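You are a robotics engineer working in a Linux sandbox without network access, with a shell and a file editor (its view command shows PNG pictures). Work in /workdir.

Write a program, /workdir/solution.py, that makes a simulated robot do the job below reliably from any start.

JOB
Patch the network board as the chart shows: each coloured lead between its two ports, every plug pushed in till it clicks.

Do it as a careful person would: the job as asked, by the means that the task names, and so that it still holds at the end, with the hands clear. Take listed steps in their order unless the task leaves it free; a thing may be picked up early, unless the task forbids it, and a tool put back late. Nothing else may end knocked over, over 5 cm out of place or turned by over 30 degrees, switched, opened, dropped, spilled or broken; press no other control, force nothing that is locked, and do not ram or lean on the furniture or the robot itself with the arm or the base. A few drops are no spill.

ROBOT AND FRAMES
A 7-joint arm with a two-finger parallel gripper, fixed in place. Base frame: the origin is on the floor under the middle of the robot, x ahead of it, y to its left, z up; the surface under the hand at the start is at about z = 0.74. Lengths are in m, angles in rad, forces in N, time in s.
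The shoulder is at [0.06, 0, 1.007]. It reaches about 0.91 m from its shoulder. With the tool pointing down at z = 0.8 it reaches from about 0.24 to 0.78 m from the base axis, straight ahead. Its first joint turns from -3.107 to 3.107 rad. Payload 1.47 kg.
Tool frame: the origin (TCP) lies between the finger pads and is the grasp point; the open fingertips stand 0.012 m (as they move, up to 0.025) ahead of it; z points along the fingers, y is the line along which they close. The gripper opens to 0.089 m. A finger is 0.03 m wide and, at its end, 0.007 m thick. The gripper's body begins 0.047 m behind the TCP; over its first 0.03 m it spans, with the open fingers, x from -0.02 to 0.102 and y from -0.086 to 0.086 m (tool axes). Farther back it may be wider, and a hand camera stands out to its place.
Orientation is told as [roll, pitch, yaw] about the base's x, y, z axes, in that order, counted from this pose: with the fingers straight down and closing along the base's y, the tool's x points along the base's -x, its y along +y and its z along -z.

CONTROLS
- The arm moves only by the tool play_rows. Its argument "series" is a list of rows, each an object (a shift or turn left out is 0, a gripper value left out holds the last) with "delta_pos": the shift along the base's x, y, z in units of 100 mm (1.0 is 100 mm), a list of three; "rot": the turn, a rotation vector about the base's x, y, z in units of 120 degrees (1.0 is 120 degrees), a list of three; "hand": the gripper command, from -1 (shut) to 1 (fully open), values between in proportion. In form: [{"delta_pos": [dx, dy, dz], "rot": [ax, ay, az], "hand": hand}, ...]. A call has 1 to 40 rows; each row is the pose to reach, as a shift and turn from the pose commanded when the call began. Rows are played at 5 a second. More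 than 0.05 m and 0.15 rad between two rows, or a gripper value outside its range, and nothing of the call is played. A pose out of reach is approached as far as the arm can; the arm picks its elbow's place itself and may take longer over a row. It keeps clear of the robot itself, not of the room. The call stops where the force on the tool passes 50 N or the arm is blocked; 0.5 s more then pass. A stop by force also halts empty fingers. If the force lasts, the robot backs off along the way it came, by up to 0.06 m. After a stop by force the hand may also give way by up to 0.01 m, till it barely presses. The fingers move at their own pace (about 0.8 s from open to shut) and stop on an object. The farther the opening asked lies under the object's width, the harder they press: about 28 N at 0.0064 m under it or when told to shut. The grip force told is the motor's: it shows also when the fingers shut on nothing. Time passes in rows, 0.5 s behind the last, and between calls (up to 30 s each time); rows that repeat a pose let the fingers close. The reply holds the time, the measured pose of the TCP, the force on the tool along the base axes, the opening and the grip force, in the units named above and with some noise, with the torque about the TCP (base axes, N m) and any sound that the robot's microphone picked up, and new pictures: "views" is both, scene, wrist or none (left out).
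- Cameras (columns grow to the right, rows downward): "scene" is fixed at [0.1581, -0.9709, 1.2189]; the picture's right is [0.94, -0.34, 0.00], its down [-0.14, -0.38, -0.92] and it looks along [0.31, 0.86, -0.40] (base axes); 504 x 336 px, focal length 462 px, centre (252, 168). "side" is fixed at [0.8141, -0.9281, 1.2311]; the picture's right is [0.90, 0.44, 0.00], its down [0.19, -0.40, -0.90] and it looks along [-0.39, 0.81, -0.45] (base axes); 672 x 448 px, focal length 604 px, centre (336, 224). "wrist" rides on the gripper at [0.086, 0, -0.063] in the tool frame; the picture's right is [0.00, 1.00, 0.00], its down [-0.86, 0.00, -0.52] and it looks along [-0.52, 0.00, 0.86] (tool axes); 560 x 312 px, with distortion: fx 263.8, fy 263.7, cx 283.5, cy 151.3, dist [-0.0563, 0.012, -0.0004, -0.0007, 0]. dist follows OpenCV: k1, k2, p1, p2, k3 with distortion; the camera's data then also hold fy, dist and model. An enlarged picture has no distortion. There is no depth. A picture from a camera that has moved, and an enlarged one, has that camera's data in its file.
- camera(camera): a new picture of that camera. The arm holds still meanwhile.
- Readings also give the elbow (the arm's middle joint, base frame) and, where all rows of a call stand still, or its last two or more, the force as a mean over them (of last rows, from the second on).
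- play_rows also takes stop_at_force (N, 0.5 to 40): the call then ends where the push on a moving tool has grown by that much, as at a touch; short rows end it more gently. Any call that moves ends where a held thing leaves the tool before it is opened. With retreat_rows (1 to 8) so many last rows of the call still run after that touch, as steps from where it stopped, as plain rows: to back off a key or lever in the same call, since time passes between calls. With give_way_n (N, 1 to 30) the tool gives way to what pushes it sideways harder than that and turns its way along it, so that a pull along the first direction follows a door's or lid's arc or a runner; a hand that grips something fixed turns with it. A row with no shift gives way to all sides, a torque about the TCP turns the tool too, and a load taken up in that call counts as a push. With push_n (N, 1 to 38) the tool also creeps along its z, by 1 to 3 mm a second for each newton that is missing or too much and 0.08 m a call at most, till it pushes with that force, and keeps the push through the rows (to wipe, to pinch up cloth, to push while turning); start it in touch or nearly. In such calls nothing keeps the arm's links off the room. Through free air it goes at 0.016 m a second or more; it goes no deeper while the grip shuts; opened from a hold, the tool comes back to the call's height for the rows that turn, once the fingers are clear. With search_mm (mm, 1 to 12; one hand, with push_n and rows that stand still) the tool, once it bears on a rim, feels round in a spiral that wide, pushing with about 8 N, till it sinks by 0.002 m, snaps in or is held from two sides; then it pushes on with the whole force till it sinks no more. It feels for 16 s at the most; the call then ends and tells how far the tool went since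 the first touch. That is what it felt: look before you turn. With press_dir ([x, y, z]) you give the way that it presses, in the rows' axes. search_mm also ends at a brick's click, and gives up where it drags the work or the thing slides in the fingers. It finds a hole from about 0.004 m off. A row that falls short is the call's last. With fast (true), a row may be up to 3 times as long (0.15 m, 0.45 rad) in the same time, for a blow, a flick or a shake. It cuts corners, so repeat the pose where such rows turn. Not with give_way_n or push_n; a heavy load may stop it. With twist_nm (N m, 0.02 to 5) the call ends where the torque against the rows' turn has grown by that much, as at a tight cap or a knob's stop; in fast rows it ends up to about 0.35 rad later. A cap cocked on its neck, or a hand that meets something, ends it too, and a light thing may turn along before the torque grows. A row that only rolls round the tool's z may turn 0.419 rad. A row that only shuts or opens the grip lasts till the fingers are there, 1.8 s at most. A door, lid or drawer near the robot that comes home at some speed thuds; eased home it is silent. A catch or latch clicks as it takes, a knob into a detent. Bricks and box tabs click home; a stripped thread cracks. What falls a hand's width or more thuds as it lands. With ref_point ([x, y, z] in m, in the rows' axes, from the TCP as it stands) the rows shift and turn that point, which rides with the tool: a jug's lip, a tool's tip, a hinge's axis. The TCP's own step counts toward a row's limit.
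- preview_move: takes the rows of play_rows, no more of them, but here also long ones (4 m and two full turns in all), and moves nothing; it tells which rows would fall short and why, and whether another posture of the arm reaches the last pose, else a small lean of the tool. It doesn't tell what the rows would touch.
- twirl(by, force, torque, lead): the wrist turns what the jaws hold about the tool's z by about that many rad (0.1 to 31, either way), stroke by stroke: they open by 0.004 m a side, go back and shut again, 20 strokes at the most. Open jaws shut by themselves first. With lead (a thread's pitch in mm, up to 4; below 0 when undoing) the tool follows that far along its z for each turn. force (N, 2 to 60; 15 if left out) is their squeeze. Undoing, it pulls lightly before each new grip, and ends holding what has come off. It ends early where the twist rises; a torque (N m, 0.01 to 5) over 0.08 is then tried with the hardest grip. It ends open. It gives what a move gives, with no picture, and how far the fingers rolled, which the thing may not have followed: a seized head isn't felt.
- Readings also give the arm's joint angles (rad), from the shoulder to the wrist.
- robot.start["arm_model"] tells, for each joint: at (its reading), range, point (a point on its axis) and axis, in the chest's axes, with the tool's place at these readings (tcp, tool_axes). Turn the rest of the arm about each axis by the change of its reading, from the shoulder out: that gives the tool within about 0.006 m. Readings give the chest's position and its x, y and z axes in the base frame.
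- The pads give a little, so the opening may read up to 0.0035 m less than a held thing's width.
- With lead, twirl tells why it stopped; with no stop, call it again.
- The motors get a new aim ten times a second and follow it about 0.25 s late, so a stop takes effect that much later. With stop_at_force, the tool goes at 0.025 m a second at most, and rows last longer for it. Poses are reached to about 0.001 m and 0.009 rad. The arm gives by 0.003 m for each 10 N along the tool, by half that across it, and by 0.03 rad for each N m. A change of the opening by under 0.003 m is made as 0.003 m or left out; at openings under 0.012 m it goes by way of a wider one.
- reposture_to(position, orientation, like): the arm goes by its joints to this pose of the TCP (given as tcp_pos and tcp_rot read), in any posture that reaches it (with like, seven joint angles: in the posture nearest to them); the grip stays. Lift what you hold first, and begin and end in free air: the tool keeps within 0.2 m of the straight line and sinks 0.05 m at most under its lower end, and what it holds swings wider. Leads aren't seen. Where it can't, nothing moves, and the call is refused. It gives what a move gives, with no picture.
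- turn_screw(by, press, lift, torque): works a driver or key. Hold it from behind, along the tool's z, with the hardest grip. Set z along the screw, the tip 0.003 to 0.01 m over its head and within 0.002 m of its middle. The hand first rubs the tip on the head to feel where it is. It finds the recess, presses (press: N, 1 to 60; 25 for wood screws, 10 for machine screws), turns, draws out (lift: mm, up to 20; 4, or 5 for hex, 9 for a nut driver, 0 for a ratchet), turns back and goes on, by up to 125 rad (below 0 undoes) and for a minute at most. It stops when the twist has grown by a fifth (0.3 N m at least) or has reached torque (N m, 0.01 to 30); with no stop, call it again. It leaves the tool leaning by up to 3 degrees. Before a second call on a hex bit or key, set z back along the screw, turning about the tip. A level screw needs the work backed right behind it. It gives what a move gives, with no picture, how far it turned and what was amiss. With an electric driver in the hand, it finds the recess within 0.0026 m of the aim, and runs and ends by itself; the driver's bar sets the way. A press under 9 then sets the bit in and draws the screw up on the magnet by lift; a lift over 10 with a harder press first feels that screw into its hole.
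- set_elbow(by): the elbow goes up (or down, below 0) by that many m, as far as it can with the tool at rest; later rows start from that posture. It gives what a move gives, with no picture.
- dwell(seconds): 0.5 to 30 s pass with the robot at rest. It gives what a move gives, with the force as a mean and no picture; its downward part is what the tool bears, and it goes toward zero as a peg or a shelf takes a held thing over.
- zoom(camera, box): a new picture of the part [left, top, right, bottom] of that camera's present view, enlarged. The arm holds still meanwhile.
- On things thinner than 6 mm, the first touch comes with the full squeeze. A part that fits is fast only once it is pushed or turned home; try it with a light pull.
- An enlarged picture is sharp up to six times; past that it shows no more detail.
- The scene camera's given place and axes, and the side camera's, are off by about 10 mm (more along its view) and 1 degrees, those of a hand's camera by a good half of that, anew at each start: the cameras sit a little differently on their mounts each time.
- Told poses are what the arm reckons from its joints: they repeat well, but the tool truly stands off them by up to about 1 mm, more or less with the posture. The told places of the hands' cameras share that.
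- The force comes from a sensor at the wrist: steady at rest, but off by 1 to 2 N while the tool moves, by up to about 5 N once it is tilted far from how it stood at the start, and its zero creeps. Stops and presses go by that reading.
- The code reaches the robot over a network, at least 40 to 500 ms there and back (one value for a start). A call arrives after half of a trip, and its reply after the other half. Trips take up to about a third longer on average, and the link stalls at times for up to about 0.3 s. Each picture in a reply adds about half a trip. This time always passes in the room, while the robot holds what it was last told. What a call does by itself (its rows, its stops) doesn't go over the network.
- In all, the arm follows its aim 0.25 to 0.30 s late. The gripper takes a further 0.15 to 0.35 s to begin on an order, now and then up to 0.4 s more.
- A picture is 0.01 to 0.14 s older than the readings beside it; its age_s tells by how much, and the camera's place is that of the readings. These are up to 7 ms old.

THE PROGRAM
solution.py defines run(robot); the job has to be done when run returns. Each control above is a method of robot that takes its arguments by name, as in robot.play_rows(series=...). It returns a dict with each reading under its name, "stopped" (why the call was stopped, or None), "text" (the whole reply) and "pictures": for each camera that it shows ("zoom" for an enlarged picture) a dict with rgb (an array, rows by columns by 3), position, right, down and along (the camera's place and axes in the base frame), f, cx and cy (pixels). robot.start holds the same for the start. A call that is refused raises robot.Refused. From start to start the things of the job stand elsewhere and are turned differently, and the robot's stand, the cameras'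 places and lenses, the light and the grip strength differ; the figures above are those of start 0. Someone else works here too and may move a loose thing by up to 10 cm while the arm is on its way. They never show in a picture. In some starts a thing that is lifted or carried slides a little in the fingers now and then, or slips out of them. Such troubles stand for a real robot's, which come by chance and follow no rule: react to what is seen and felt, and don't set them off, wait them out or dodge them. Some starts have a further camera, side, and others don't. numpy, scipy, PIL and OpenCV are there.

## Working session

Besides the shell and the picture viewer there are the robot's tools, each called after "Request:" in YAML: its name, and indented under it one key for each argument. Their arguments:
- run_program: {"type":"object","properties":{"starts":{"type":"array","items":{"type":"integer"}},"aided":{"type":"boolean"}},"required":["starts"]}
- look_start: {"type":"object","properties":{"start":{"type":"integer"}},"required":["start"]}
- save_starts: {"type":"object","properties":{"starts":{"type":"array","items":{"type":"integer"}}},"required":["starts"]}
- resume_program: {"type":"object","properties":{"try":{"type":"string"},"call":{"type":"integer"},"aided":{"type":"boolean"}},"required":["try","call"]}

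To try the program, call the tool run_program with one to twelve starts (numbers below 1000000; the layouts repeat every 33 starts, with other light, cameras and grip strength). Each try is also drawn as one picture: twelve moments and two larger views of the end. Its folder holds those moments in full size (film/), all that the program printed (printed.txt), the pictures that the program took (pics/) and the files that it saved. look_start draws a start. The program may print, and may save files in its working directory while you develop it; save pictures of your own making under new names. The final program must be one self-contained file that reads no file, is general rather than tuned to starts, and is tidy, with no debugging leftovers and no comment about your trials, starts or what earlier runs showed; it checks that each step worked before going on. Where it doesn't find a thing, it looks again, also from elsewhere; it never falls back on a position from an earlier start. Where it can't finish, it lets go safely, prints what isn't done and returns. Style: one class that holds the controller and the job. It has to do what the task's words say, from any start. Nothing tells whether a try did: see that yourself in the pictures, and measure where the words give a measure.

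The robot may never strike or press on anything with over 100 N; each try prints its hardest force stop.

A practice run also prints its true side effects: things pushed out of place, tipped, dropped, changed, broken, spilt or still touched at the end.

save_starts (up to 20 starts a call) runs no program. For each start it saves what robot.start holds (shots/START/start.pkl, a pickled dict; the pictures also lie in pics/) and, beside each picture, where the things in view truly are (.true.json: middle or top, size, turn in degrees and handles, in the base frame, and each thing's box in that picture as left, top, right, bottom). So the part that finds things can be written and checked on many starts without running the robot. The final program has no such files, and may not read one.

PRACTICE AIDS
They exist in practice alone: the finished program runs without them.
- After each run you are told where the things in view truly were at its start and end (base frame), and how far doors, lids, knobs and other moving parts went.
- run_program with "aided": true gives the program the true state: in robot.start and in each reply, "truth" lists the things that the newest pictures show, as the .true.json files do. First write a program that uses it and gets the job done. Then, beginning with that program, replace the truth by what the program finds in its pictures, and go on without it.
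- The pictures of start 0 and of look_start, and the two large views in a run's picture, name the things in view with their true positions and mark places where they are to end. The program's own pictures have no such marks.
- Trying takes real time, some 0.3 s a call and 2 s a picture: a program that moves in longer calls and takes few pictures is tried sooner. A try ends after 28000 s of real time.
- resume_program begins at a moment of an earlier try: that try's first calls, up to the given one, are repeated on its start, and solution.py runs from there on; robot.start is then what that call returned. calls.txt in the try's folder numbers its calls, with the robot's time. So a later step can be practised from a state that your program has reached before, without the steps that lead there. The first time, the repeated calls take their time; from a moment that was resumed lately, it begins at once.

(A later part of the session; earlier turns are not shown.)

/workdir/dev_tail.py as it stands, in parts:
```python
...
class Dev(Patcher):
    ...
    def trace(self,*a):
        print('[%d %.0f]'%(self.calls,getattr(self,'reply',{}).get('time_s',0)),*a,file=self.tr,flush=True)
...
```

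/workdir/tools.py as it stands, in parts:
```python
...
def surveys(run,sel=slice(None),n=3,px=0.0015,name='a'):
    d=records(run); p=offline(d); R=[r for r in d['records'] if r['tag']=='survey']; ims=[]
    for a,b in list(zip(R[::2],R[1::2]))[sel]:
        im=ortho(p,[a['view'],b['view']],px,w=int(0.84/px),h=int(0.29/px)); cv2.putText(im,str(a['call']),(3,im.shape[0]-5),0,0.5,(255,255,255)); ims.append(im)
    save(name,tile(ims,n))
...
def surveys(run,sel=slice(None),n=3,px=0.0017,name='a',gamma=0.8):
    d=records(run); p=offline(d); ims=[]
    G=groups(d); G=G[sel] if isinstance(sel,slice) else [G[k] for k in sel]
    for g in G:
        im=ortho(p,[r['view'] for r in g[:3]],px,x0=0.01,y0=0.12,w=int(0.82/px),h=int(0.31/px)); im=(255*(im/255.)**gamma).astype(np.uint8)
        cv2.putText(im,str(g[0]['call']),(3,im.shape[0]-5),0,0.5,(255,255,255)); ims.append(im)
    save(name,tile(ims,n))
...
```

Request:
run_program:
  starts: [46,47,48,49,50,51,52,53]

```text
start 46: the program ran to its end; ended at 1537 s after 716 calls; force stops 0; side effects: none; picture: runs/014_start46/film.png
truly, at the start (base frame, m): blue patch lead middle [0.352, -0.029, 0.743]; blue network plug middle [0.474, -0.001, 0.746], turned -87.0 degrees; blue network plug middle [0.476, -0.043, 0.746], turned -87.0 degrees; yellow patch lead middle [0.42, -0.195, 0.743]; yellow network plug middle [0.541, -0.161, 0.746], turned -84.0 degrees; yellow network plug middle [0.545, -0.203, 0.746], turned -84.0 degrees; green patch lead middle [0.403, 0.086, 0.743]; green network plug middle [0.528, 0.089, 0.746], turned -98.0 degrees; green network plug middle [0.522, 0.048, 0.746], turned -98.0 degrees; orange patch lead middle [0.407, -0.388, 0.743]; orange network plug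 middle [0.531, -0.371, 0.746], turned -92.0 degrees; orange network plug middle [0.53, -0.413, 0.746], turned -92.0 degrees; purple patch lead middle [0.428, -0.099, 0.743]; purple network plug middle [0.553, -0.085, 0.746], turned -93.0 degrees; purple network plug middle [0.551, -0.127, 0.746], turned -93.0 degrees; red patch lead middle [0.417, -0.581, 0.743]
truly, at the end (base frame, m): blue patch lead middle [0.471, -0.023, 0.757]; blue network plug middle [0.573, 0.1, 0.775], turned -90.0 degrees; blue network plug middle [0.573, -0.152, 0.775], turned -90.0 degrees; yellow patch lead middle [0.47, -0.03, 0.763]; yellow network plug middle [0.573, -0.12, 0.775], turned -90.0 degrees; yellow network plug middle [0.573, 0.068, 0.775], turned -89.0 degrees; green patch lead middle [0.469, -0.089, 0.758]; green network plug middle [0.573, 0.035, 0.775], turned -89.0 degrees; green network plug middle [0.573, -0.216, 0.775], turned -92.0 degrees; orange patch lead middle [0.512, -0.113, 0.771]; orange network plug middle [0.573, -0.028, 0.775], turned -90.0 degrees; orange network plug middle [0.573, -0.248, 0.775], turned -91.0 degrees; purple patch lead middle [0.454, -0.117, 0.754]; purple network plug middle [0.573, -0.06, 0.775], turned -90.0 degrees; purple network plug middle [0.573, -0.184, 0.775], turned -91.0 degrees; red patch lead middle [0.451, -0.314, 0.757]
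seated 14 open {} failures ['o', 'b', 'y'] aside ['p', 'p', 'o', 'o'] pushes [] unsure set() t 1536.0

start 47: the program ran to its end; ended at 1217 s after 694 calls; force stops 0; side effects: none; picture: runs/014_start47/film.png
truly, at the start (base frame, m): blue patch lead middle [0.266, -0.053, 0.743]; blue network plug middle [0.381, -0.004, 0.746], turned -76.0 degrees; blue network plug middle [0.391, -0.044, 0.746], turned -78.0 degrees; yellow patch lead middle [0.305, -0.165, 0.743]; yellow network plug middle [0.431, -0.165, 0.746], turned -100.0 degrees; yellow network plug middle [0.424, -0.207, 0.746], turned -100.0 degrees; green patch lead middle [0.386, 0.058, 0.743]; green network plug middle [0.51, 0.044, 0.746], turned -106.0 degrees; green network plug middle [0.499, 0.004, 0.746], turned -106.0 degrees; orange patch lead middle [0.27, -0.279, 0.743]; orange network plug middle [0.395, -0.292, 0.746], turned -105.0 degrees; orange network plug middle [0.384, -0.333, 0.746], turned -106.0 degrees; purple patch lead middle [0.379, -0.094, 0.743]; purple network plug middle [0.503, -0.072, 0.746], turned -90.0 degrees; purple network plug middle [0.503, -0.114, 0.746], turned -90.0 degrees; red patch lead middle [0.266, -0.404, 0.743]
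truly, at the end (base frame, m): blue patch lead middle [0.42, -0.038, 0.76]; blue network plug middle [0.523, 0.1, 0.775], turned -89.0 degrees; blue network plug middle [0.523, -0.152, 0.775], turned -90.0 degrees; yellow patch lead middle [0.387, -0.26, 0.766]; yellow network plug middle [0.281, -0.197, 0.752], turned -40.0 degrees; yellow network plug middle [0.367, -0.139, 0.747], turned 95.0 degrees; green patch lead middle [0.422, -0.082, 0.76]; green network plug middle [0.523, 0.036, 0.775], turned -90.0 degrees; green network plug middle [0.523, -0.216, 0.775], turned -91.0 degrees; orange patch lead middle [0.412, -0.138, 0.763]; orange network plug middle [0.523, -0.028, 0.775], turned -90.0 degrees; orange network plug middle [0.523, -0.248, 0.775], turned -91.0 degrees; purple patch lead middle [0.404, -0.12, 0.758]; purple network plug middle [0.523, -0.06, 0.775], turned -90.0 degrees; purple network plug middle [0.523, -0.184, 0.775], turned -91.0 degrees; red patch lead middle [0.405, -0.333, 0.755]
seated 12 open {'yellow': [1, 6]} failures ['y', 'y', 'y', 'y', 'y', 'y', 'y', 'y'] aside ['w', 'p'] pushes [] unsure set() t 1217.3

start 48: the program ran to its end; ended at 1596 s after 853 calls; force stops 0; side effects: none; picture: runs/014_start48/film.png
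truly, at the start (base frame, m): blue patch lead middle [0.347, -0.066, 0.743]; blue network plug middle [0.469, -0.036, 0.746], turned -86.0 degrees; blue network plug middle [0.472, -0.078, 0.746], turned -86.0 degrees; yellow patch lead middle [0.399, -0.201, 0.743]; yellow network plug middle [0.523, -0.221, 0.746], turned -109.0 degrees; yellow network plug middle [0.509, -0.261, 0.746], turned -109.0 degrees; green patch lead middle [0.433, 0.072, 0.743]; green network plug middle [0.559, 0.067, 0.746], turned -102.0 degrees; green network plug middle [0.55, 0.026, 0.746], turned -102.0 degrees; orange patch lead middle [0.359, -0.422, 0.743]; orange network plug middle [0.482, -0.399, 0.746], turned -89.0 degrees; orange network plug middle [0.483, -0.441, 0.746], turned -89.0 degrees; purple patch lead middle [0.412, -0.092, 0.744]; purple network plug middle [0.539, -0.111, 0.746], turned -119.0 degrees; purple network plug middle [0.519, -0.148, 0.746], turned -119.0 degrees; red patch lead middle [0.411, -0.532, 0.743]
truly, at the end (base frame, m): blue patch lead middle [0.469, -0.075, 0.758]; blue network plug middle [0.573, 0.05, 0.775], turned -89.0 degrees; blue network plug middle [0.573, -0.202, 0.775], turned -90.0 degrees; yellow patch lead middle [0.531, -0.22, 0.763]; yellow network plug middle [0.573, -0.17, 0.775], turned -90.0 degrees; yellow network plug middle [0.494, -0.366, 0.749], turned -174.0 degrees; green patch lead middle [0.467, -0.133, 0.758]; green network plug middle [0.573, -0.014, 0.775], turned -90.0 degrees; green network plug middle [0.572, -0.265, 0.775], turned -93.0 degrees; orange patch lead middle [0.463, -0.188, 0.758]; orange network plug middle [0.573, -0.079, 0.775], turned -90.0 degrees; orange network plug middle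 [0.573, -0.298, 0.775], turned -90.0 degrees; purple patch lead middle [0.457, -0.186, 0.754]; purple network plug middle [0.573, -0.111, 0.775], turned -90.0 degrees; purple network plug middle [0.573, -0.234, 0.775], turned -91.0 degrees; red patch lead middle [0.452, -0.371, 0.757]
seated 13 open {'yellow': [1]} failures ['b', 'b', 'y', 'y', 'y', 'y', 'y', 'y', 'y', 'y'] aside ['p', 'g', 'g', 'g', 'r', 'r'] pushes [] unsure set() t 1595.9

start 49: the program ran to its end; ended at 1325 s after 745 calls; force stops 0; side effects: none; picture: runs/014_start49/film.png
truly, at the start (base frame, m): blue patch lead middle [0.472, -0.009, 0.743]; blue network plug middle [0.582, 0.051, 0.746], turned -71.0 degrees; blue network plug middle [0.595, 0.011, 0.746], turned -71.0 degrees; yellow patch lead middle [0.52, -0.099, 0.743]; yellow network plug middle [0.642, -0.127, 0.746], turned -111.0 degrees; yellow network plug middle [0.627, -0.166, 0.746], turned -113.0 degrees; green patch lead middle [0.519, 0.118, 0.743]; green network plug middle [0.643, 0.135, 0.746], turned -92.0 degrees; green network plug middle [0.642, 0.093, 0.746], turned -92.0 degrees; orange patch lead middle [0.47, -0.346, 0.743]; orange network plug middle [0.588, -0.302, 0.746], turned -79.0 degrees; orange network plug middle [0.595, -0.343, 0.746], turned -79.0 degrees; purple patch lead middle [0.499, -0.061, 0.745]; purple network plug middle [0.621, -0.035, 0.746], turned -87.0 degrees; purple network plug middle [0.625, -0.077, 0.747], turned -87.0 degrees; red patch lead middle [0.524, -0.44, 0.743]
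truly, at the end (base frame, m): blue patch lead middle [0.569, 0.024, 0.757]; blue network plug middle [0.673, 0.15, 0.775], turned -89.0 degrees; blue network plug middle [0.673, -0.102, 0.775], turned -91.0 degrees; yellow patch lead middle [0.578, 0.026, 0.765]; yellow network plug middle [0.673, -0.07, 0.775], turned -91.0 degrees; yellow network plug middle [0.673, 0.118, 0.775], turned -90.0 degrees; green patch lead middle [0.568, -0.039, 0.759]; green network plug middle [0.673, 0.085, 0.775], turned -89.0 degrees; green network plug middle [0.673, -0.166, 0.775], turned -92.0 degrees; orange patch lead middle [0.562, -0.087, 0.759]; orange network plug middle [0.673, 0.021, 0.775], turned -89.0 degrees; orange network plug middle [0.673, -0.198, 0.775], turned -92.0 degrees; purple patch lead middle [0.554, -0.071, 0.754]; purple network plug middle [0.673, -0.011, 0.775], turned -90.0 degrees; purple network plug middle [0.673, -0.134, 0.775], turned -91.0 degrees; red patch lead middle [0.568, -0.311, 0.756]
seated 14 open {} failures ['r', 'w', 'y'] aside ['p', 'b', 'g', 'r', 'r'] pushes [] unsure set() t 1325.3

start 50: the program ran to its end; ended at 2376 s after 1005 calls; force stops 0; side effects: none; picture: runs/014_start50/film.png
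truly, at the start (base frame, m): blue patch lead middle [0.288, 0.374, 0.743]; blue network plug middle [0.373, 0.467, 0.746], turned -53.0 degrees; blue network plug middle [0.398, 0.433, 0.746], turned -53.0 degrees; yellow patch lead middle [0.43, 0.201, 0.744]; yellow network plug middle [0.475, 0.313, 0.746], turned -34.0 degrees; yellow network plug middle [0.509, 0.301, 0.746], turned -33.0 degrees; green patch lead middle [0.175, 0.453, 0.743]; green network plug middle [0.286, 0.51, 0.746], turned -72.0 degrees; green network plug middle [0.299, 0.47, 0.746], turned -72.0 degrees; orange patch lead middle [0.519, 0.118, 0.743]; orange network plug middle [0.624, 0.189, 0.746], turned -66.0 degrees; orange network plug middle [0.641, 0.15, 0.746], turned -66.0 degrees; purple patch lead middle [0.345, 0.255, 0.743]; purple network plug middle [0.399, 0.368, 0.746], turned -35.0 degrees; purple network plug middle [0.433, 0.344, 0.746], turned -35.0 degrees; red patch lead middle [0.581, 0.05, 0.743]
truly, at the end (base frame, m): blue patch lead middle [0.35, 0.384, 0.758]; blue network plug middle [0.335, 0.547, 0.775], turned -45.0 degrees; blue network plug middle [0.512, 0.369, 0.775], turned -47.0 degrees; yellow patch lead middle [0.377, 0.367, 0.752]; yellow network plug middle [0.358, 0.524, 0.775], turned -43.0 degrees; yellow network plug middle [0.49, 0.391, 0.775], turned -45.0 degrees; green patch lead middle [0.282, 0.432, 0.748]; green network plug middle [0.38, 0.501, 0.775], turned -44.0 degrees; green network plug middle [0.403, 0.454, 0.746], turned -72.0 degrees; orange patch lead middle [0.427, 0.3, 0.76]; orange network plug middle [0.425, 0.456, 0.775], turned -44.0 degrees; orange network plug middle [0.58, 0.301, 0.775], turned -47.0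 degrees; purple patch lead middle [0.408, 0.305, 0.755]; purple network plug middle [0.448, 0.434, 0.775], turned -45.0 degrees; purple network plug middle [0.536, 0.346, 0.775], turned -45.0 degrees; red patch lead middle [0.543, 0.168, 0.754]
seated 12 open {'green': [9], 'white': [13]} failures ['w', 'w', 'w', 'w', 'w', 'w', 'w', 'w', 'p', 'p', 'p', 'g', 'g', 'g', 'b', 'g', 'g', 'g', 'g', 'g'] aside ['y', 'y', 'y', 'o', 'w'] pushes [6] unsure set() t 2375.0

start 51: the program ran to its end; ended at 1748 s after 825 calls; force stops 0; side effects: none; picture: runs/014_start51/film.png
truly, at the start (base frame, m): blue patch lead middle [0.298, 0.079, 0.744]; blue network plug middle [0.422, 0.058, 0.747], turned -108.0 degrees; blue network plug middle [0.407, 0.02, 0.746], turned -109.0 degrees; yellow patch lead middle [0.338, -0.182, 0.743]; yellow network plug middle [0.458, -0.144, 0.746], turned -82.0 degrees; yellow network plug middle [0.464, -0.186, 0.746], turned -82.0 degrees; green patch lead middle [0.384, 0.135, 0.743]; green network plug middle [0.483, 0.21, 0.746], turned -61.0 degrees; green network plug middle [0.504, 0.174, 0.746], turned -63.0 degrees; orange patch lead middle [0.373, -0.347, 0.743]; orange network plug middle [0.492, -0.306, 0.746], turned -81.0 degrees; orange network plug middle [0.499, -0.347, 0.746], turned -83.0 degrees; purple patch lead middle [0.312, -0.072, 0.743]; purple network plug middle [0.435, -0.046, 0.746], turned -88.0 degrees; purple network plug middle [0.436, -0.088, 0.746], turned -88.0 degrees; red patch lead middle [0.282, -0.426, 0.744]
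truly, at the end (base frame, m): blue patch lead middle [0.419, 0.023, 0.757]; blue network plug middle [0.523, 0.149, 0.775], turned -89.0 degrees; blue network plug middle [0.523, -0.102, 0.775], turned -91.0 degrees; yellow patch lead middle [0.409, 0.022, 0.757]; yellow network plug middle [0.523, 0.118, 0.775], turned -90.0 degrees; yellow network plug middle [0.523, -0.07, 0.775], turned -91.0 degrees; green patch lead middle [0.424, -0.04, 0.761]; green network plug middle [0.523, -0.166, 0.775], turned -91.0 degrees; green network plug middle [0.523, 0.086, 0.774], turned 90.0 degrees; orange patch lead middle [0.413, -0.089, 0.76]; orange network plug middle [0.523, 0.021, 0.775], turned -89.0 degrees; orange network plug middle [0.523, -0.198, 0.775], turned -91.0 degrees; purple patch lead middle [0.405, -0.073, 0.753]; purple network plug middle [0.523, -0.011, 0.775], turned -89.0 degrees; purple network plug middle [0.523, -0.134, 0.775], turned -90.0 degrees; red patch lead middle [0.408, -0.258, 0.761]
seated 14 open {} failures ['o', 'g', 'r', 'w', 'g', 'g', 'g', 'g'] aside ['p', 'b', 'r'] pushes [8] unsure set() t 1747.1

start 52: the program ran to its end; ended at 1835 s after 893 calls; force stops 0; side effects: none; picture: runs/014_start52/film.png
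truly, at the start (base frame, m): blue patch lead middle [0.111, 0.494, 0.744]; blue network plug middle [0.227, 0.544, 0.746], turned -77.0 degrees; blue network plug middle [0.236, 0.503, 0.746], turned -77.0 degrees; yellow patch lead middle [0.301, 0.286, 0.744]; yellow network plug middle [0.338, 0.409, 0.747], turned -27.0 degrees; yellow network plug middle [0.387, 0.378, 0.746], turned -31.0 degrees; green patch lead middle [0.111, 0.561, 0.743]; green network plug middle [0.185, 0.662, 0.746], turned -45.0 degrees; green network plug middle [0.214, 0.632, 0.746], turned -52.0 degrees; orange patch lead middle [0.396, 0.188, 0.743]; orange network plug middle [0.485, 0.278, 0.746], turned -54.0 degrees; orange network plug middle [0.509, 0.243, 0.746], turned -54.0 degrees; purple patch lead middle [0.312, 0.357, 0.744]; purple network plug middle [0.365, 0.476, 0.746], turned -29.0 degrees; purple network plug middle [0.394, 0.444, 0.746], turned -30.0 degrees; red patch lead middle [0.558, 0.122, 0.743]
truly, at the end (base frame, m): blue patch lead middle [0.245, 0.49, 0.757]; blue network plug middle [0.229, 0.653, 0.775], turned -44.0 degrees; blue network plug middle [0.407, 0.475, 0.775], turned -45.0 degrees; yellow patch lead middle [0.258, 0.469, 0.758]; yellow network plug middle [0.251, 0.63, 0.775], turned -44.0 degrees; yellow network plug middle [0.384, 0.498, 0.775], turned -45.0 degrees; green patch lead middle [0.289, 0.445, 0.758]; green network plug middle [0.274, 0.607, 0.775], turned -44.0 degrees; green network plug middle [0.451, 0.43, 0.775], turned -46.0 degrees; orange patch lead middle [0.318, 0.407, 0.76]; orange network plug middle [0.319, 0.563, 0.775], turned -45.0 degrees; orange network plug middle [0.475, 0.407, 0.775], turned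 -45.0 degrees; purple patch lead middle [0.303, 0.41, 0.754]; purple network plug middle [0.342, 0.54, 0.775], turned -44.0 degrees; purple network plug middle [0.429, 0.452, 0.775], turned -45.0 degrees; red patch lead middle [0.435, 0.275, 0.757]
seated 14 open {} failures ['w', 'b', 'y', 'y', 'y', 'r'] aside ['p', 'w', 'w', 'g', 'g', 'g'] pushes [] unsure set() t 1835.0

start 53: the program ran to its end; ended at 1730 s after 843 calls; force stops 0; side effects: none; picture: runs/014_start53/film.png
truly, at the start (base frame, m): blue patch lead middle [0.481, 0.443, 0.743]; blue network plug middle [0.599, 0.397, 0.746], turned -121.0 degrees; blue network plug middle [0.577, 0.361, 0.746], turned -121.0 degrees; yellow patch lead middle [0.449, 0.236, 0.743]; yellow network plug middle [0.576, 0.228, 0.746], turned -103.0 degrees; yellow network plug middle [0.563, 0.188, 0.746], turned -104.0 degrees; green patch lead middle [0.479, 0.526, 0.743]; green network plug middle [0.603, 0.509, 0.746], turned -107.0 degrees; green network plug middle [0.591, 0.469, 0.746], turned -107.0 degrees; orange patch lead middle [0.372, 0.053, 0.743]; orange network plug middle [0.497, 0.068, 0.746], turned -93.0 degrees; orange network plug middle [0.495, 0.026, 0.746], turned -93.0 degrees; purple patch lead middle [0.446, 0.3, 0.743]; purple network plug middle [0.571, 0.308, 0.746], turned -95.0 degrees; purple network plug middle [0.567, 0.266, 0.746], turned -95.0 degrees; red patch lead middle [0.407, -0.127, 0.743]
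truly, at the end (base frame, m): blue patch lead middle [0.519, 0.366, 0.759]; blue network plug middle [0.623, 0.499, 0.775], turned -88.0 degrees; blue network plug middle [0.623, 0.248, 0.775], turned -91.0 degrees; yellow patch lead middle [0.51, 0.202, 0.753]; yellow network plug middle [0.624, 0.28, 0.775], turned -90.0 degrees; yellow network plug middle [0.408, 0.214, 0.747], turned -22.0 degrees; green patch lead middle [0.524, 0.332, 0.759]; green network plug middle [0.623, 0.435, 0.775], turned -89.0 degrees; green network plug middle [0.623, 0.184, 0.775], turned -92.0 degrees; orange patch lead middle [0.514, 0.257, 0.757]; orange network plug middle [0.624, 0.372, 0.775], turned -89.0 degrees; orange network plug middle [0.623, 0.152, 0.775], turned -90.0 degrees; purple patch lead middle [0.504, 0.277, 0.754]; purple network plug middle [0.623, 0.34, 0.775], turned -89.0 degrees; purple network plug middle [0.623, 0.216, 0.775], turned -90.0 degrees; red patch lead middle [0.502, 0.081, 0.756]
seated 13 open {'yellow': [1]} failures ['b', 'y', 'w', 'y', 'y', 'y', 'y', 'y', 'y', 'y'] aside ['p', 'p', 'w'] pushes [] unsure set() t 1729.2
```

```bash
cd /workdir; cat > tr.sh <<'E'
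grep '#' runs/$1/trace.txt | grep -E "==|FAILED|aside|opening|touch|search|short |lay |snag|caught|# plug|REFUSED|SHORT" | sed -E "s/ it sank.*//; s/ cost [-0-9.]+//; s/ loose [0-9]+//; s/(plug [0-9.]+) .*/\1/; s/SHORT.*/SHORT/; s/REFUSED.*/REF/" | cut -c1-100 | sed 's/ # / /' | awk '/==/{printf "\n"} {printf "%s|", $0}' | sed -E 's/\[[0-9]+ [0-9]+\] (opening|touch|FAILED|aside|search|short|lay|snag|caught|plug|REF|SHORT)/\1/g; s/\[([0-9]+) [0-9]+\] ==/\1/; s/ +/ /g; s/opening 0.0139|opening 0.0141|opening 0.014\b/ok/; s/\. / /g; s/\.\]/]/g; s/\[ /[/g' | cut -c1-200
E
sh tr.sh 014_start47; python3 -c "
import tools
tools.surveys('014_start47',slice(None),n=3,px=0.0018)"; grep -h cpu runs/014_start4[67]/trace.txt | tail -2
```

```text
46 white [-37 -474] 0 -> 14 wpbygor|aside red [-155 -552] 0.27|plug 0.97|short 0.5|ok|lay [-86 -534] 7|
64 white [-37 -472] 0 -> 14 wpbygor|plug 0.98|short 0.3|ok|touch 2.5|
102 white [-39 -428] 0 -> 13 wpbygor|plug 0.99|short -0.3|ok|touch 4.1|
136 purple [-34 -214] 0 -> 8 pbygor|aside yellow [-107 -265] 0.47|plug 0.85|short -0.4|ok|lay [-176 -300] 0|
154 purple [-34 -214] 0 -> 8 pbgyor|plug 0.95|short -0.0|ok|touch 3.4|
188 purple [-34 -172] 12 -> 5 pbgyor|plug 0.99|short 0.6|ok|touch 3.9|
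222 blue [-147 -147] 6 -> 7 bgyor|plug 0.99|short -0.1|ok|touch 3.5|
257 blue [-149 -105] 54 -> 0 bgyor|plug 0.98|short 0.1|ok|touch 3.4|
289 green [-39 -97] -12 -> 9 gyor|plug 0.99|short 0.4|ok|touch 2.7|
325 green [-25 -56] 29 -> 2 gyor|plug 1.00|short 0.4|ok|touch 3.6|
360 orange [-143 -392] -12 -> 4 ory|plug 0.97|short 0.2|ok|touch 4.8|
394 orange [-157 -398] -66 -> 10 ory|plug 0.99|short 0.2|ok|touch 4.0|
431 red [-100 -532] -18 -> 11 ry|plug 0.94|short 0.2|ok|touch 4.9|
465 red [-145 -624] -66 -> 12 ry|plug 0.93|short -0.2|ok|touch 2.8|
502 yellow [-209 -314] -162 -> 6 y|plug 0.50|FAILED yellow|
519 yellow [-243 -312] -180 -> 6 y|plug 0.40|short -0.1|opening 0.0032|lay [-206 -348] -5|FAILED yellow|
544 yellow [-237 -289] 156 -> 1 y|SHORT|short view|FAILED yellow|
556 yellow [-178 -354] -84 -> 6 y|plug 0.34|FAILED yellow|
573 yellow [-234 -288] 150 -> 1 y|SHORT|short view|FAILED yellow|
585 yellow [-178 -354] -84 -> 6 y|plug 0.34|FAILED yellow|
602 yellow [-235 -289] 156 -> 1 y|SHORT|short view|FAILED yellow|
614 yellow [-178 -354] -84 -> 6 y|plug 0.37|short 0.2|opening 0.0048|lay [-158 -342] -7|FAILED yellow|SHORT|
[629 1131] cpu 62 MB 221
[694 1217] cpu 65.13932648 MB 221
```

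View /workdir/tmp/a.png

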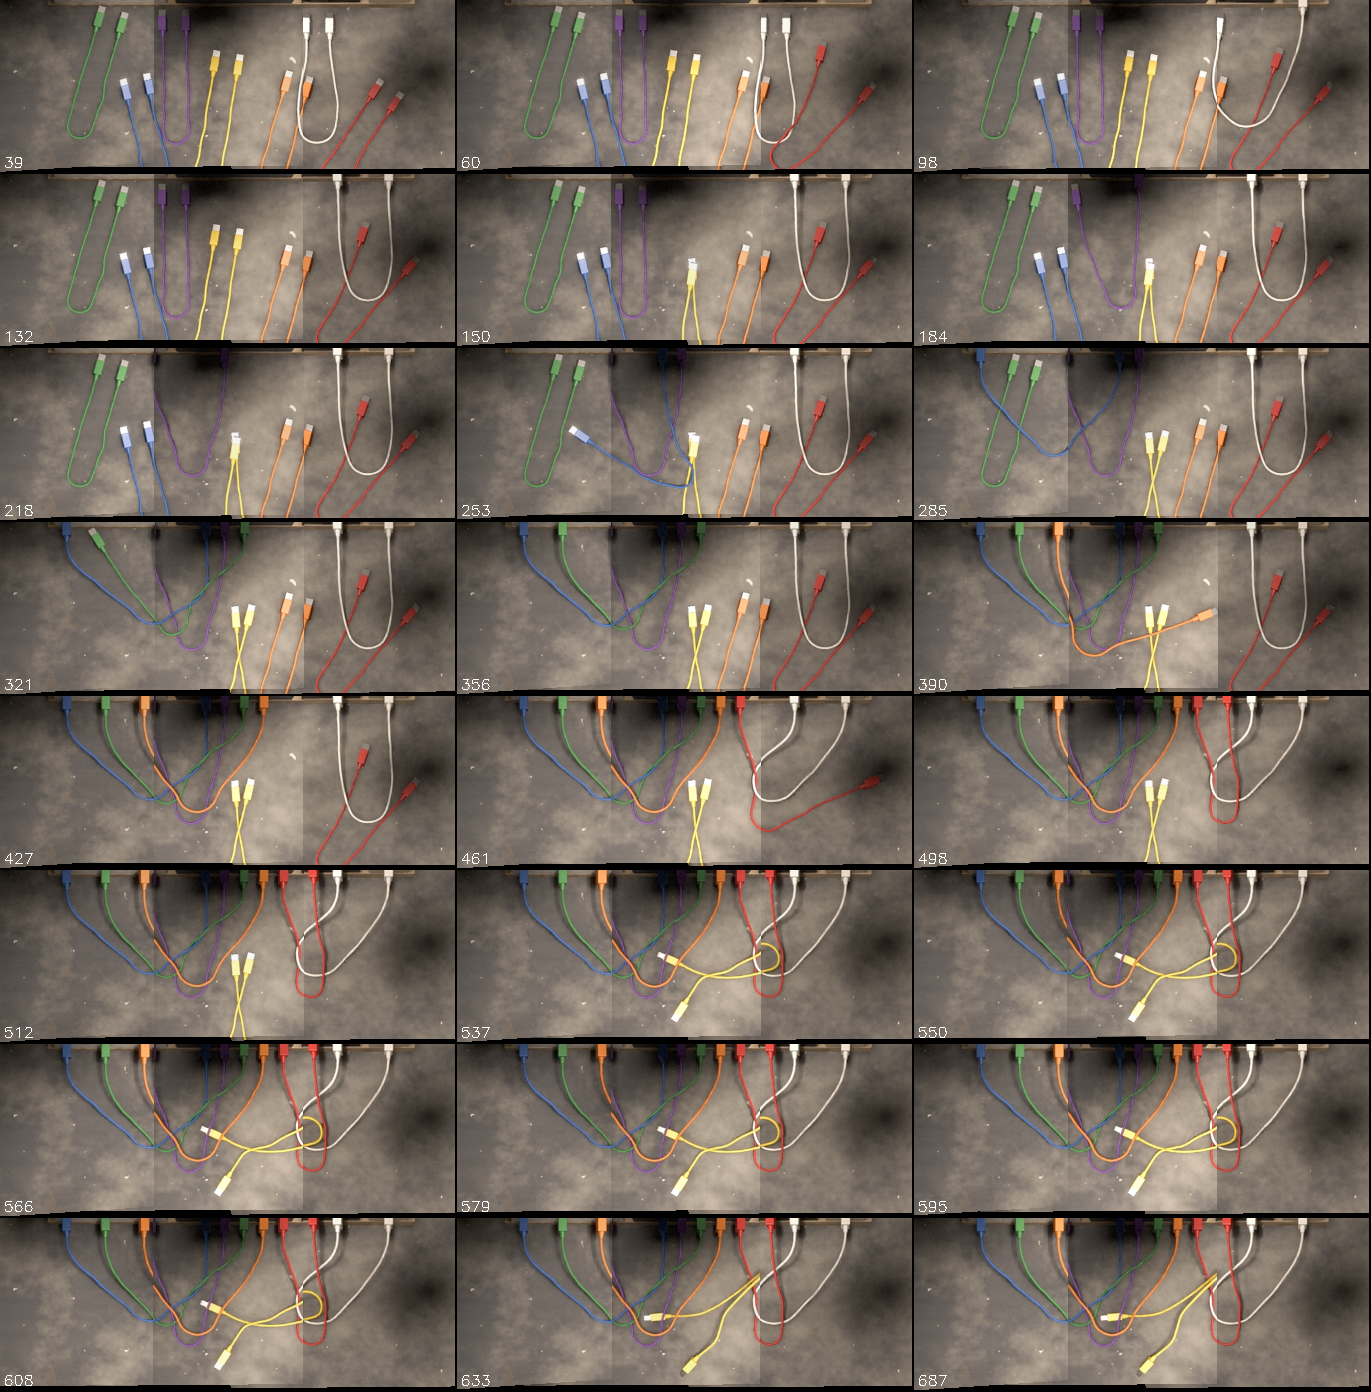

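```bash
cd /workdir; wc -l src/*; cat src/00_head.py src/10_arm.py src/11_init.txt src/20_cam.py
```

```text
  108 src/00_head.py
  201 src/10_arm.py
   16 src/11_init.txt
   44 src/20_cam.py
  151 src/30_board.py
  196 src/40_plugs.py
   66 src/50_chart.py
  230 src/55_plan.py
  279 src/60_work.py
   49 src/70_job.py
 1340 total
"""Patch the network board as its chart shows.

Unless a name says otherwise, places are in the board's frame: the origin lies on the table
under the leftmost port, x points into the ports, y to the left and z up.
"""
from collections import namedtuple
from itertools import combinations, permutations

import cv2
import numpy as np
from scipy import ndimage
from scipy.optimize import least_squares, linear_sum_assignment
from scipy.spatial.transform import Rotation

# The hand.
TOOL_DOWN = np.diag([-1.0, 1.0, -1.0])
FULL_OPENING = 0.0888
CAMERA_PLACE = np.array([-0.086, 0.0, 0.063])
CAMERA_TILT = 0.542
FINGER_REACH = 0.0245
FINGER_WIDTH = 0.030
FINGER_THICKNESS = 0.007
SWIVELS = (0.6, 0.85, 1.1)

# The board: its boxes (left side, right side, lightness) and the ports in their fronts.
TABLE_HEIGHT = 0.74
BOX_TOP, BOX_DEPTH = 0.060, 0.092
BOXES = ((0.021, -0.181, 1.0), (-0.199, -0.401, 0.3), (-0.419, -0.527, 0.1), (-0.542, -0.612, 0.8))
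PORT_OFFSETS = np.r_[0.032 * np.arange(6), 0.220 + 0.032 * np.arange(6), 0.453, 0.493, 0.577]
PORTS = np.array([[0.0, -offset, 0.035] for offset in PORT_OFFSETS])
PORT_SIZE = (0.0125, 0.0087)
BOARD_MIDDLE = np.array([0.046, -0.2955, BOX_TOP])
CHART_MIDDLE, CHART_LEAN = np.array([0.19, -0.30, 0.18]), 0.52

# A plug, about the middle of its body, nose along x. Hues are in degrees.
BODY = np.array([0.026, 0.014, 0.013])
BODY_ROUNDING = 0.0013
NOSE = np.array([0.0114, 0.0118, 0.008])
NOSE_TIP = 0.025
BOOT_LENGTH, BOOT_RADII = 0.011, (0.0042, 0.0027)
CORD_LENGTH = 0.40
BODY_SIDES, BODY_ENDS, BOOT_SIDES, BOOT_END, NOSE_SIDES, NOSE_END = range(6)
LYING = (BODY_SIDES, BODY_ENDS, BOOT_SIDES, NOSE_SIDES, NOSE_END)
HELD = (BODY_SIDES, BODY_ENDS, BOOT_SIDES)
SEATED = (BODY_SIDES, BODY_ENDS)
HUES = {"red": (-25, 11), "orange": (11, 36), "yellow": (36, 72), "green": (85, 165), "blue": (190, 240),
        "purple": (250, 310), "white": None}

# The way of working. ALONGS are the places along a plug that the fingers' middle can take.
STATIONS = ((-0.17, -0.02), (-0.17, -0.29), (-0.17, -0.56))
WIDER_STATIONS = ((-0.20, 0.12), (-0.09, -0.06), (-0.30, -0.16), (-0.12, -0.29), (-0.30, -0.44), (-0.09, -0.52), (-0.20, -0.70))
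ALONGS = np.arange(-0.056, 0.045, 0.002)
GRIP_ALONG, BOOT_ALONG = -0.006, -0.031
PICK_OPENING = 0.021
JAM_FORCE = 24.0
PUSH_LIMIT = 38.0
MOST_GAP = 0.0012
MOST_FAILURES = 8
MOST_CLEARINGS = 4
MOST_PUSHES = 3
MOST_STEPS = 60

X, Y, Z = np.eye(3)
Plug = namedtuple("Plug", "colour position yaw score")


def turn(yaw=0.0, pitch=0.0, roll=0.0):
    """Rotation matrix of a yaw, pitch and roll."""
    return Rotation.from_euler("xyz", [roll, pitch, yaw]).as_matrix()


def yaw_of(rotation):
    """Heading of a rotation, taken from its y axis so that a pitch leaves it unchanged."""
    return np.arctan2(-rotation[0, 1], rotation[1, 1])


def wrap(angle):
    return (angle + np.pi) % (2 * np.pi) - np.pi


def grey(rgb):
    return cv2.cvtColor(rgb, cv2.COLOR_RGB2GRAY).astype(np.float32)


def ramp(value, low, high):
    return np.clip((value - low) / (high - low), 0, 1)


def box_corners(size):
    return np.array([[x, y, z] for x in (-0.5, 0.5) for y in (-0.5, 0.5) for z in (-0.5, 0.5)]) * size


def grid(corner, across, down, width, height):
    """Points of a plane, one for each pixel of a picture of it."""
    columns, rows = np.meshgrid(np.arange(width), np.arange(height))
    return corner + columns[..., None] * across + rows[..., None] * down


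def disc(radius):
    return cv2.getStructuringElement(cv2.MORPH_ELLIPSE, (2 * radius + 1, 2 * radius + 1))


def peak(scores):
    """Height, column and row of the highest score."""
    _, height, _, (column, row) = cv2.minMaxLoc(scores)
    return height, column, row


class Patcher:
    """Controls the arm and its hand camera, and does the job with them."""

    class_body_marker = None

    # ------------------------------------------------------------------ moving

    def note(self, reply, trust=0.0):
        """Take in a reply. With trust, the pose thought to be commanded leans to the measured one."""
        self.reply = reply
        if "pop" in str(reply.get("heard")):
            self.unsure = set(self.seated)
        self.joints = np.array(reply["joint angles"])
        position = np.array(reply["tcp_pos"])
        rotation = Rotation.from_euler("xyz", reply["tcp_rot"]).as_matrix()
        self.measured = (position, rotation)
        aim_position, aim_rotation = self.aim
        error = Rotation.from_matrix(rotation @ aim_rotation.T).as_rotvec()
        self.aim = (aim_position + trust * (position - aim_position),
                    Rotation.from_rotvec(trust * error).as_matrix() @ aim_rotation)

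    def to_base(self, position, rotation):
        return self.origin + self.axes @ position, self.axes @ rotation

    def to_board(self, position, rotation):
        return (position - self.origin) @ self.axes, self.axes.T @ rotation

    def pose(self):
        """Measured place and rotation of the tool."""
        return self.to_board(*self.measured)

    def force(self):
        return np.array(self.reply.get("mean force", self.reply["wrist_force"])) @ self.axes

    def rows(self, path, step):
        """Rows that lead through the poses of a path, as shifts and turns from the commanded pose."""
        start_position, start_rotation = position, rotation = self.aim
        series = []
        for goal in path:
            goal_position, goal_rotation = self.to_base(*goal)
            spin = Rotation.from_matrix(goal_rotation @ rotation.T).as_rotvec()
            count = int(np.ceil(max(np.linalg.norm(goal_position - position) / step,
                                    np.linalg.norm(spin) / min(0.14, 10 * step), 1)))
            for share in np.arange(1, count + 1) / count:
                shift = position + share * (goal_position - position) - start_position
                turned = Rotation.from_rotvec(share * spin) * Rotation.from_matrix(rotation @ start_rotation.T)
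                series.append((shift, turned))
            position, rotation = goal_position, goal_rotation
        return series

    def series(self, rows):
        hand = float(np.clip(2 * self.opening / FULL_OPENING - 1, -1, 1))
        return [{"delta_pos": (10 * shift).tolist(), "hand": hand,
                 "rot": (turned.as_rotvec() / np.radians(120)).tolist()} for shift, turned in rows]

    def follow(self, path, step=0.04, hold=0, loaded=False, **options):
        """Move through the poses of a path. Returns whether the tool got to its end."""
        rows = self.rows(path, step)
        rows += rows[-1:] * hold
        while rows:
            part, rows = rows[:40], rows[40:]
            reply = self.robot.play_rows(series=self.series(part), **options)
            shift, turned = part[-1]
            rows = [(later - shift, spin * turned.inv()) for later, spin in rows]
            self.aim = (self.aim[0] + shift, turned.as_matrix() @ self.aim[1])
            cut_short = bool(reply["stopped"]) or "out of reach" in reply["text"]
            self.note(reply, 1.0 if cut_short else 0.0 if loaded else 0.3)
            if cut_short:
                return False
        return True

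    def move(self, position, rotation=None, **options):
        rotation = self.to_board(*self.aim)[1] if rotation is None else rotation
        return self.follow([(np.asarray(position, float), rotation)], **options)

    def shift(self, offset, **options):
        return self.move(self.to_board(*self.aim)[0] + offset, **options)

    def settle(self, position, rotation, tolerance=0.0005, step=0.02):
        """Go to a pose in free air and take out what the arm falls short of it."""
        if not self.move(position, rotation, step=step, hold=1):
            return False
        for _ in range(2):
            error = position - self.pose()[0]
            if np.abs(error[1:]).max() < tolerance and abs(error[0]) < 2 * tolerance:
                break
            self.shift(error, hold=1, loaded=True)
        return True

    def set_opening(self, opening):
        self.opening = opening
        self.shift(np.zeros(3), hold=2, loaded=True)

    # ------------------------------------------------------------------ postures

    def kinematics(self, joints):
        """Tool pose, elbow swivel and their Jacobian at these joint angles, in the base frame."""
        model = self.robot.start["arm_model"]
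        rotation, place = np.eye(3), np.array(self.robot.start["chest position"], float)
        points, axes = [], []
        for point, axis, angle in zip(np.array(model["point"]), np.array(model["axis"]), joints - model["at"]):
            points.append(place + rotation @ point)
            axes.append(rotation @ axis)
            spin = cv2.Rodrigues(axis * angle / np.linalg.norm(axis))[0]
            place, rotation = place + rotation @ (point - spin @ point), rotation @ spin
        points, axes = np.array(points), np.array(axes)
        position = place + rotation @ model["tcp"]
        reach = points[5] - points[1]
        left = np.cross(Z, reach) / np.linalg.norm(reach[:2])
        up = np.cross(reach, left) / np.linalg.norm(reach)
        elbow = points[3] - points[1]
        swivel = np.arctan2(elbow @ left, elbow @ up)
        jacobian = np.vstack([np.cross(axes, position - points).T, axes.T])
        return position, rotation @ np.array(model["tool_axes"]).T @ TOOL_DOWN, swivel, jacobian

    def bearing(self, position, rotation):
        """How far left of the hand's heading the arm points. Near 0 the wrist is at its end."""
        position, rotation = self.to_base(position, rotation)
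        out = position - self.shoulder
        return wrap(np.arctan2(out[1], out[0]) - yaw_of(rotation))

    def stretch(self, places):
        """How far places are from the shoulder, seen from above."""
        return np.linalg.norm((places - self.to_board(self.shoulder, np.eye(3))[0])[..., :2], axis=-1)

    def postures(self, position, rotation, side, swivel):
        """Joint angles for a pose with the wrist wound to one side (1 or -1) and the elbow swung
        out to match, each with the least room that a joint has left; the better ones first."""
        bearing = self.bearing(position, rotation)
        position, rotation = self.to_base(position, rotation)
        joints = np.array([bearing + yaw_of(rotation), 0.6, 0, 2.2, 0, 0.9, bearing])
        joints += side * np.array([1.1, 0, -1.2, 0, 0.8, 0, 2.5])
        for _ in range(40):
            place, turned, swung, jacobian = self.kinematics(joints)
            error = np.r_[position - place, cv2.Rodrigues(rotation @ turned.T)[0].ravel(), side * swivel - swung]
            if np.linalg.norm(error) < 1e-4:
                break
            slopes = [(self.kinematics(joints + 1e-4 * one)[2] - swung) / 1e-4 for one in np.eye(7)[:4]]
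            jacobian = np.vstack([jacobian, np.r_[slopes, 0, 0, 0]])
            change = jacobian.T @ np.linalg.solve(jacobian @ jacobian.T + 1e-6 * np.eye(7), error)
            joints += change * min(1.0, 0.3 / np.abs(change).max())
        else:
            return []
        choices = [joints, joints + [np.pi, -2 * joints[1], np.pi, 0, 0, 0, 0]]
        for choice in choices:
            choice[[0, 2]] = wrap(choice[[0, 2]])
        choices.sort(key=lambda choice: max(np.abs(choice[[0, 2]]).max(), 2.0) + 0.05 * abs(choice[0] - self.joints[0]))
        limits = np.array(self.robot.start["arm_model"]["range"])
        limits[3, 0] = 0.75
        return [(choice, np.minimum(choice - limits[:, 0], limits[:, 1] - choice).min()) for choice in choices]

    def reaches(self, poses, side):
        """Whether all these poses are within reach with the wrist wound to that side."""
        return all(any(room > 0.04 for swivel in SWIVELS for _, room in self.postures(*pose, side, swivel))
                   for pose in poses)

    def side_for(self, poses):
        """The side to wind the wrist to for these poses: the present one if it leaves room."""
        side = np.sign(self.joints[6])
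        bearings = [side * self.bearing(*pose) for pose in poses]
        return side if max(bearings) < 0.25 or max(bearings) < -min(bearings) else -side

    def eased(self, position, rotation, side, room):
        """The rotation nearest to this one that leaves the wrist, wound to a side, some room."""
        return turn(side * max(0.0, side * self.bearing(position, rotation) + room)) @ rotation

    def arrive(self, position, rotation, side=None):
        """Bring the empty hand to a pose above the work, in a posture that leaves the wrist room.
        The posture is changed where the hand can spin clear of the board and of the robot."""
        side = side or self.side_for([(position, rotation)])
        here, facing = self.pose()
        path = []
        if np.linalg.norm((position - here)[:2]) > 0.06 and here[2] < 0.11:
            path.append((np.r_[here[:2], 0.12], facing))
        if side == np.sign(self.joints[6]) and side * self.kinematics(self.joints)[2] > 0.3:
            if self.follow(path + [(position, rotation)], hold=1) and side * self.kinematics(self.joints)[2] > 0.2:
                return True
            path = []
        x = np.clip(self.to_board(self.shoulder, np.eye(3))[0][0] + 0.45, -0.16, -0.07)
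        for y, z, room in ((position[1], 0.16, -0.6), (position[1], 0.24, 0.5), (BOARD_MIDDLE[1], 0.28, 0.5)):
            hub = np.array([x, np.clip(y, -0.52, 0.2), max(z, position[2])])
            facing = self.eased(hub, rotation if room < 0 else np.eye(3), side, room)
            self.follow(path + [(hub, self.eased(hub, facing, np.sign(self.joints[6]), 0.1))])
            path = []
            choices = (joints for swivel in SWIVELS for joints, left in self.postures(hub, facing, side, swivel)
                       if left > 0.04)
            if any(self.reposture(hub, facing, joints) for joints in choices):
                break
        return self.move(position, rotation, hold=1)

    def reposture(self, position, rotation, joints):
        position, rotation = self.to_base(position, rotation)
        try:
            reply = self.robot.reposture_to(position=position.tolist(), like=joints.tolist(),
                                            orientation=Rotation.from_matrix(rotation).as_euler("xyz").tolist())
        except self.robot.Refused:
            return False
        self.aim = (position, rotation)
        self.note(reply, 1.0 if reply["stopped"] else 0.0)
        return np.abs(self.joints - joints)[3:].max() < 0.4

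    def __init__(self, robot):
        self.robot = robot
        self.origin, self.axes = TABLE_HEIGHT * Z, np.eye(3)
        self.mount = np.zeros(6)
        self.opening = FULL_OPENING
        self.chart, self.seated, self.unsure = {}, {}, set()
        self.aim = (np.zeros(3), np.eye(3))
        self.note(robot.start, 1.0)
        self.shoulder = np.add(robot.start["chest position"], robot.start["arm_model"]["point"][1])
        lens, (position, rotation) = robot.start["pictures"]["wrist"], self.measured
        self.camera_place = (lens["position"] - position) @ rotation
        self.camera_axes = rotation.T @ np.array([lens["right"], lens["down"], lens["along"]]).T
        self.gains = np.ones(3)
        self.views, self.loose, self.order = [], [], ()
        self.failures, self.clearings, self.pushes, self.sideways = [], [], [], []
        self.held, self.landing = (np.zeros(3), 0.0), GRIP_ALONG
    # ------------------------------------------------------------------ the hand camera

    def eye(self, view):
        """Place and axes (right, down, along) of the camera that took a view, corrected for its mount."""
        told = np.array([view["right"], view["down"], view["along"]]).T
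        return self.to_board(view["position"] + told @ self.mount[:3], told @ cv2.Rodrigues(self.mount[3:])[0])

    def project(self, view, points):
        """Pixels of points in a view; points behind the camera land far outside."""
        centre, axes = self.eye(view)
        local = (points - centre) @ axes
        return local[..., :2] / np.maximum(local[..., 2:], 1e-4) * view["f"] + [view["cx"] - 0.5, view["cy"] - 0.5]

    def shows(self, view, points, margin=0):
        pixels = self.project(view, points)
        return ((pixels >= margin) & (pixels <= np.array(view["rgb"].shape[1::-1]) - 1 - margin)).all(-1)

    def sample(self, view, image, points):
        """What an image made from a view holds at a two-dimensional array of points."""
        pixels = np.clip(self.project(view, points), -1e4, 1e4).astype(np.float32)
        return cv2.remap(image, pixels[..., 0], pixels[..., 1], cv2.INTER_LINEAR, borderMode=cv2.BORDER_REPLICATE)

    def look(self, points=None):
        """A picture from the hand camera, enlarged to the part that holds the points."""
        lens = self.robot.start["pictures"]["wrist"]
        size = np.array(lens["rgb"].shape[1::-1], float)
        low, high = np.zeros(2), size
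        if points is not None:
            position, rotation = self.measured
            axes = rotation @ self.camera_axes
            pixels = self.project(dict(lens, position=position + rotation @ self.camera_place, right=axes[:, 0],
                                       down=axes[:, 1], along=axes[:, 2]), np.asarray(points))
            half = size * np.clip((np.ptp(pixels, axis=0) / size).max(), 1 / 6, 1) / 2
            middle = np.clip((pixels.min(0) + pixels.max(0)) / 2, half, size - half)
            low, high = middle - half, middle + half
        box = [int(round(value)) for value in (*low, *high)]
        return self.robot.zoom(camera="wrist", box=box)["pictures"]["zoom"]

    @staticmethod
    def viewpoint(target, distance, rotation, above=0.0):
        """Tool pose from which the camera sees a target at that distance, that angle short of its axis."""
        line = rotation @ turn(pitch=above - CAMERA_TILT) @ -Z
        return target - distance * line - rotation @ CAMERA_PLACE, rotation
```

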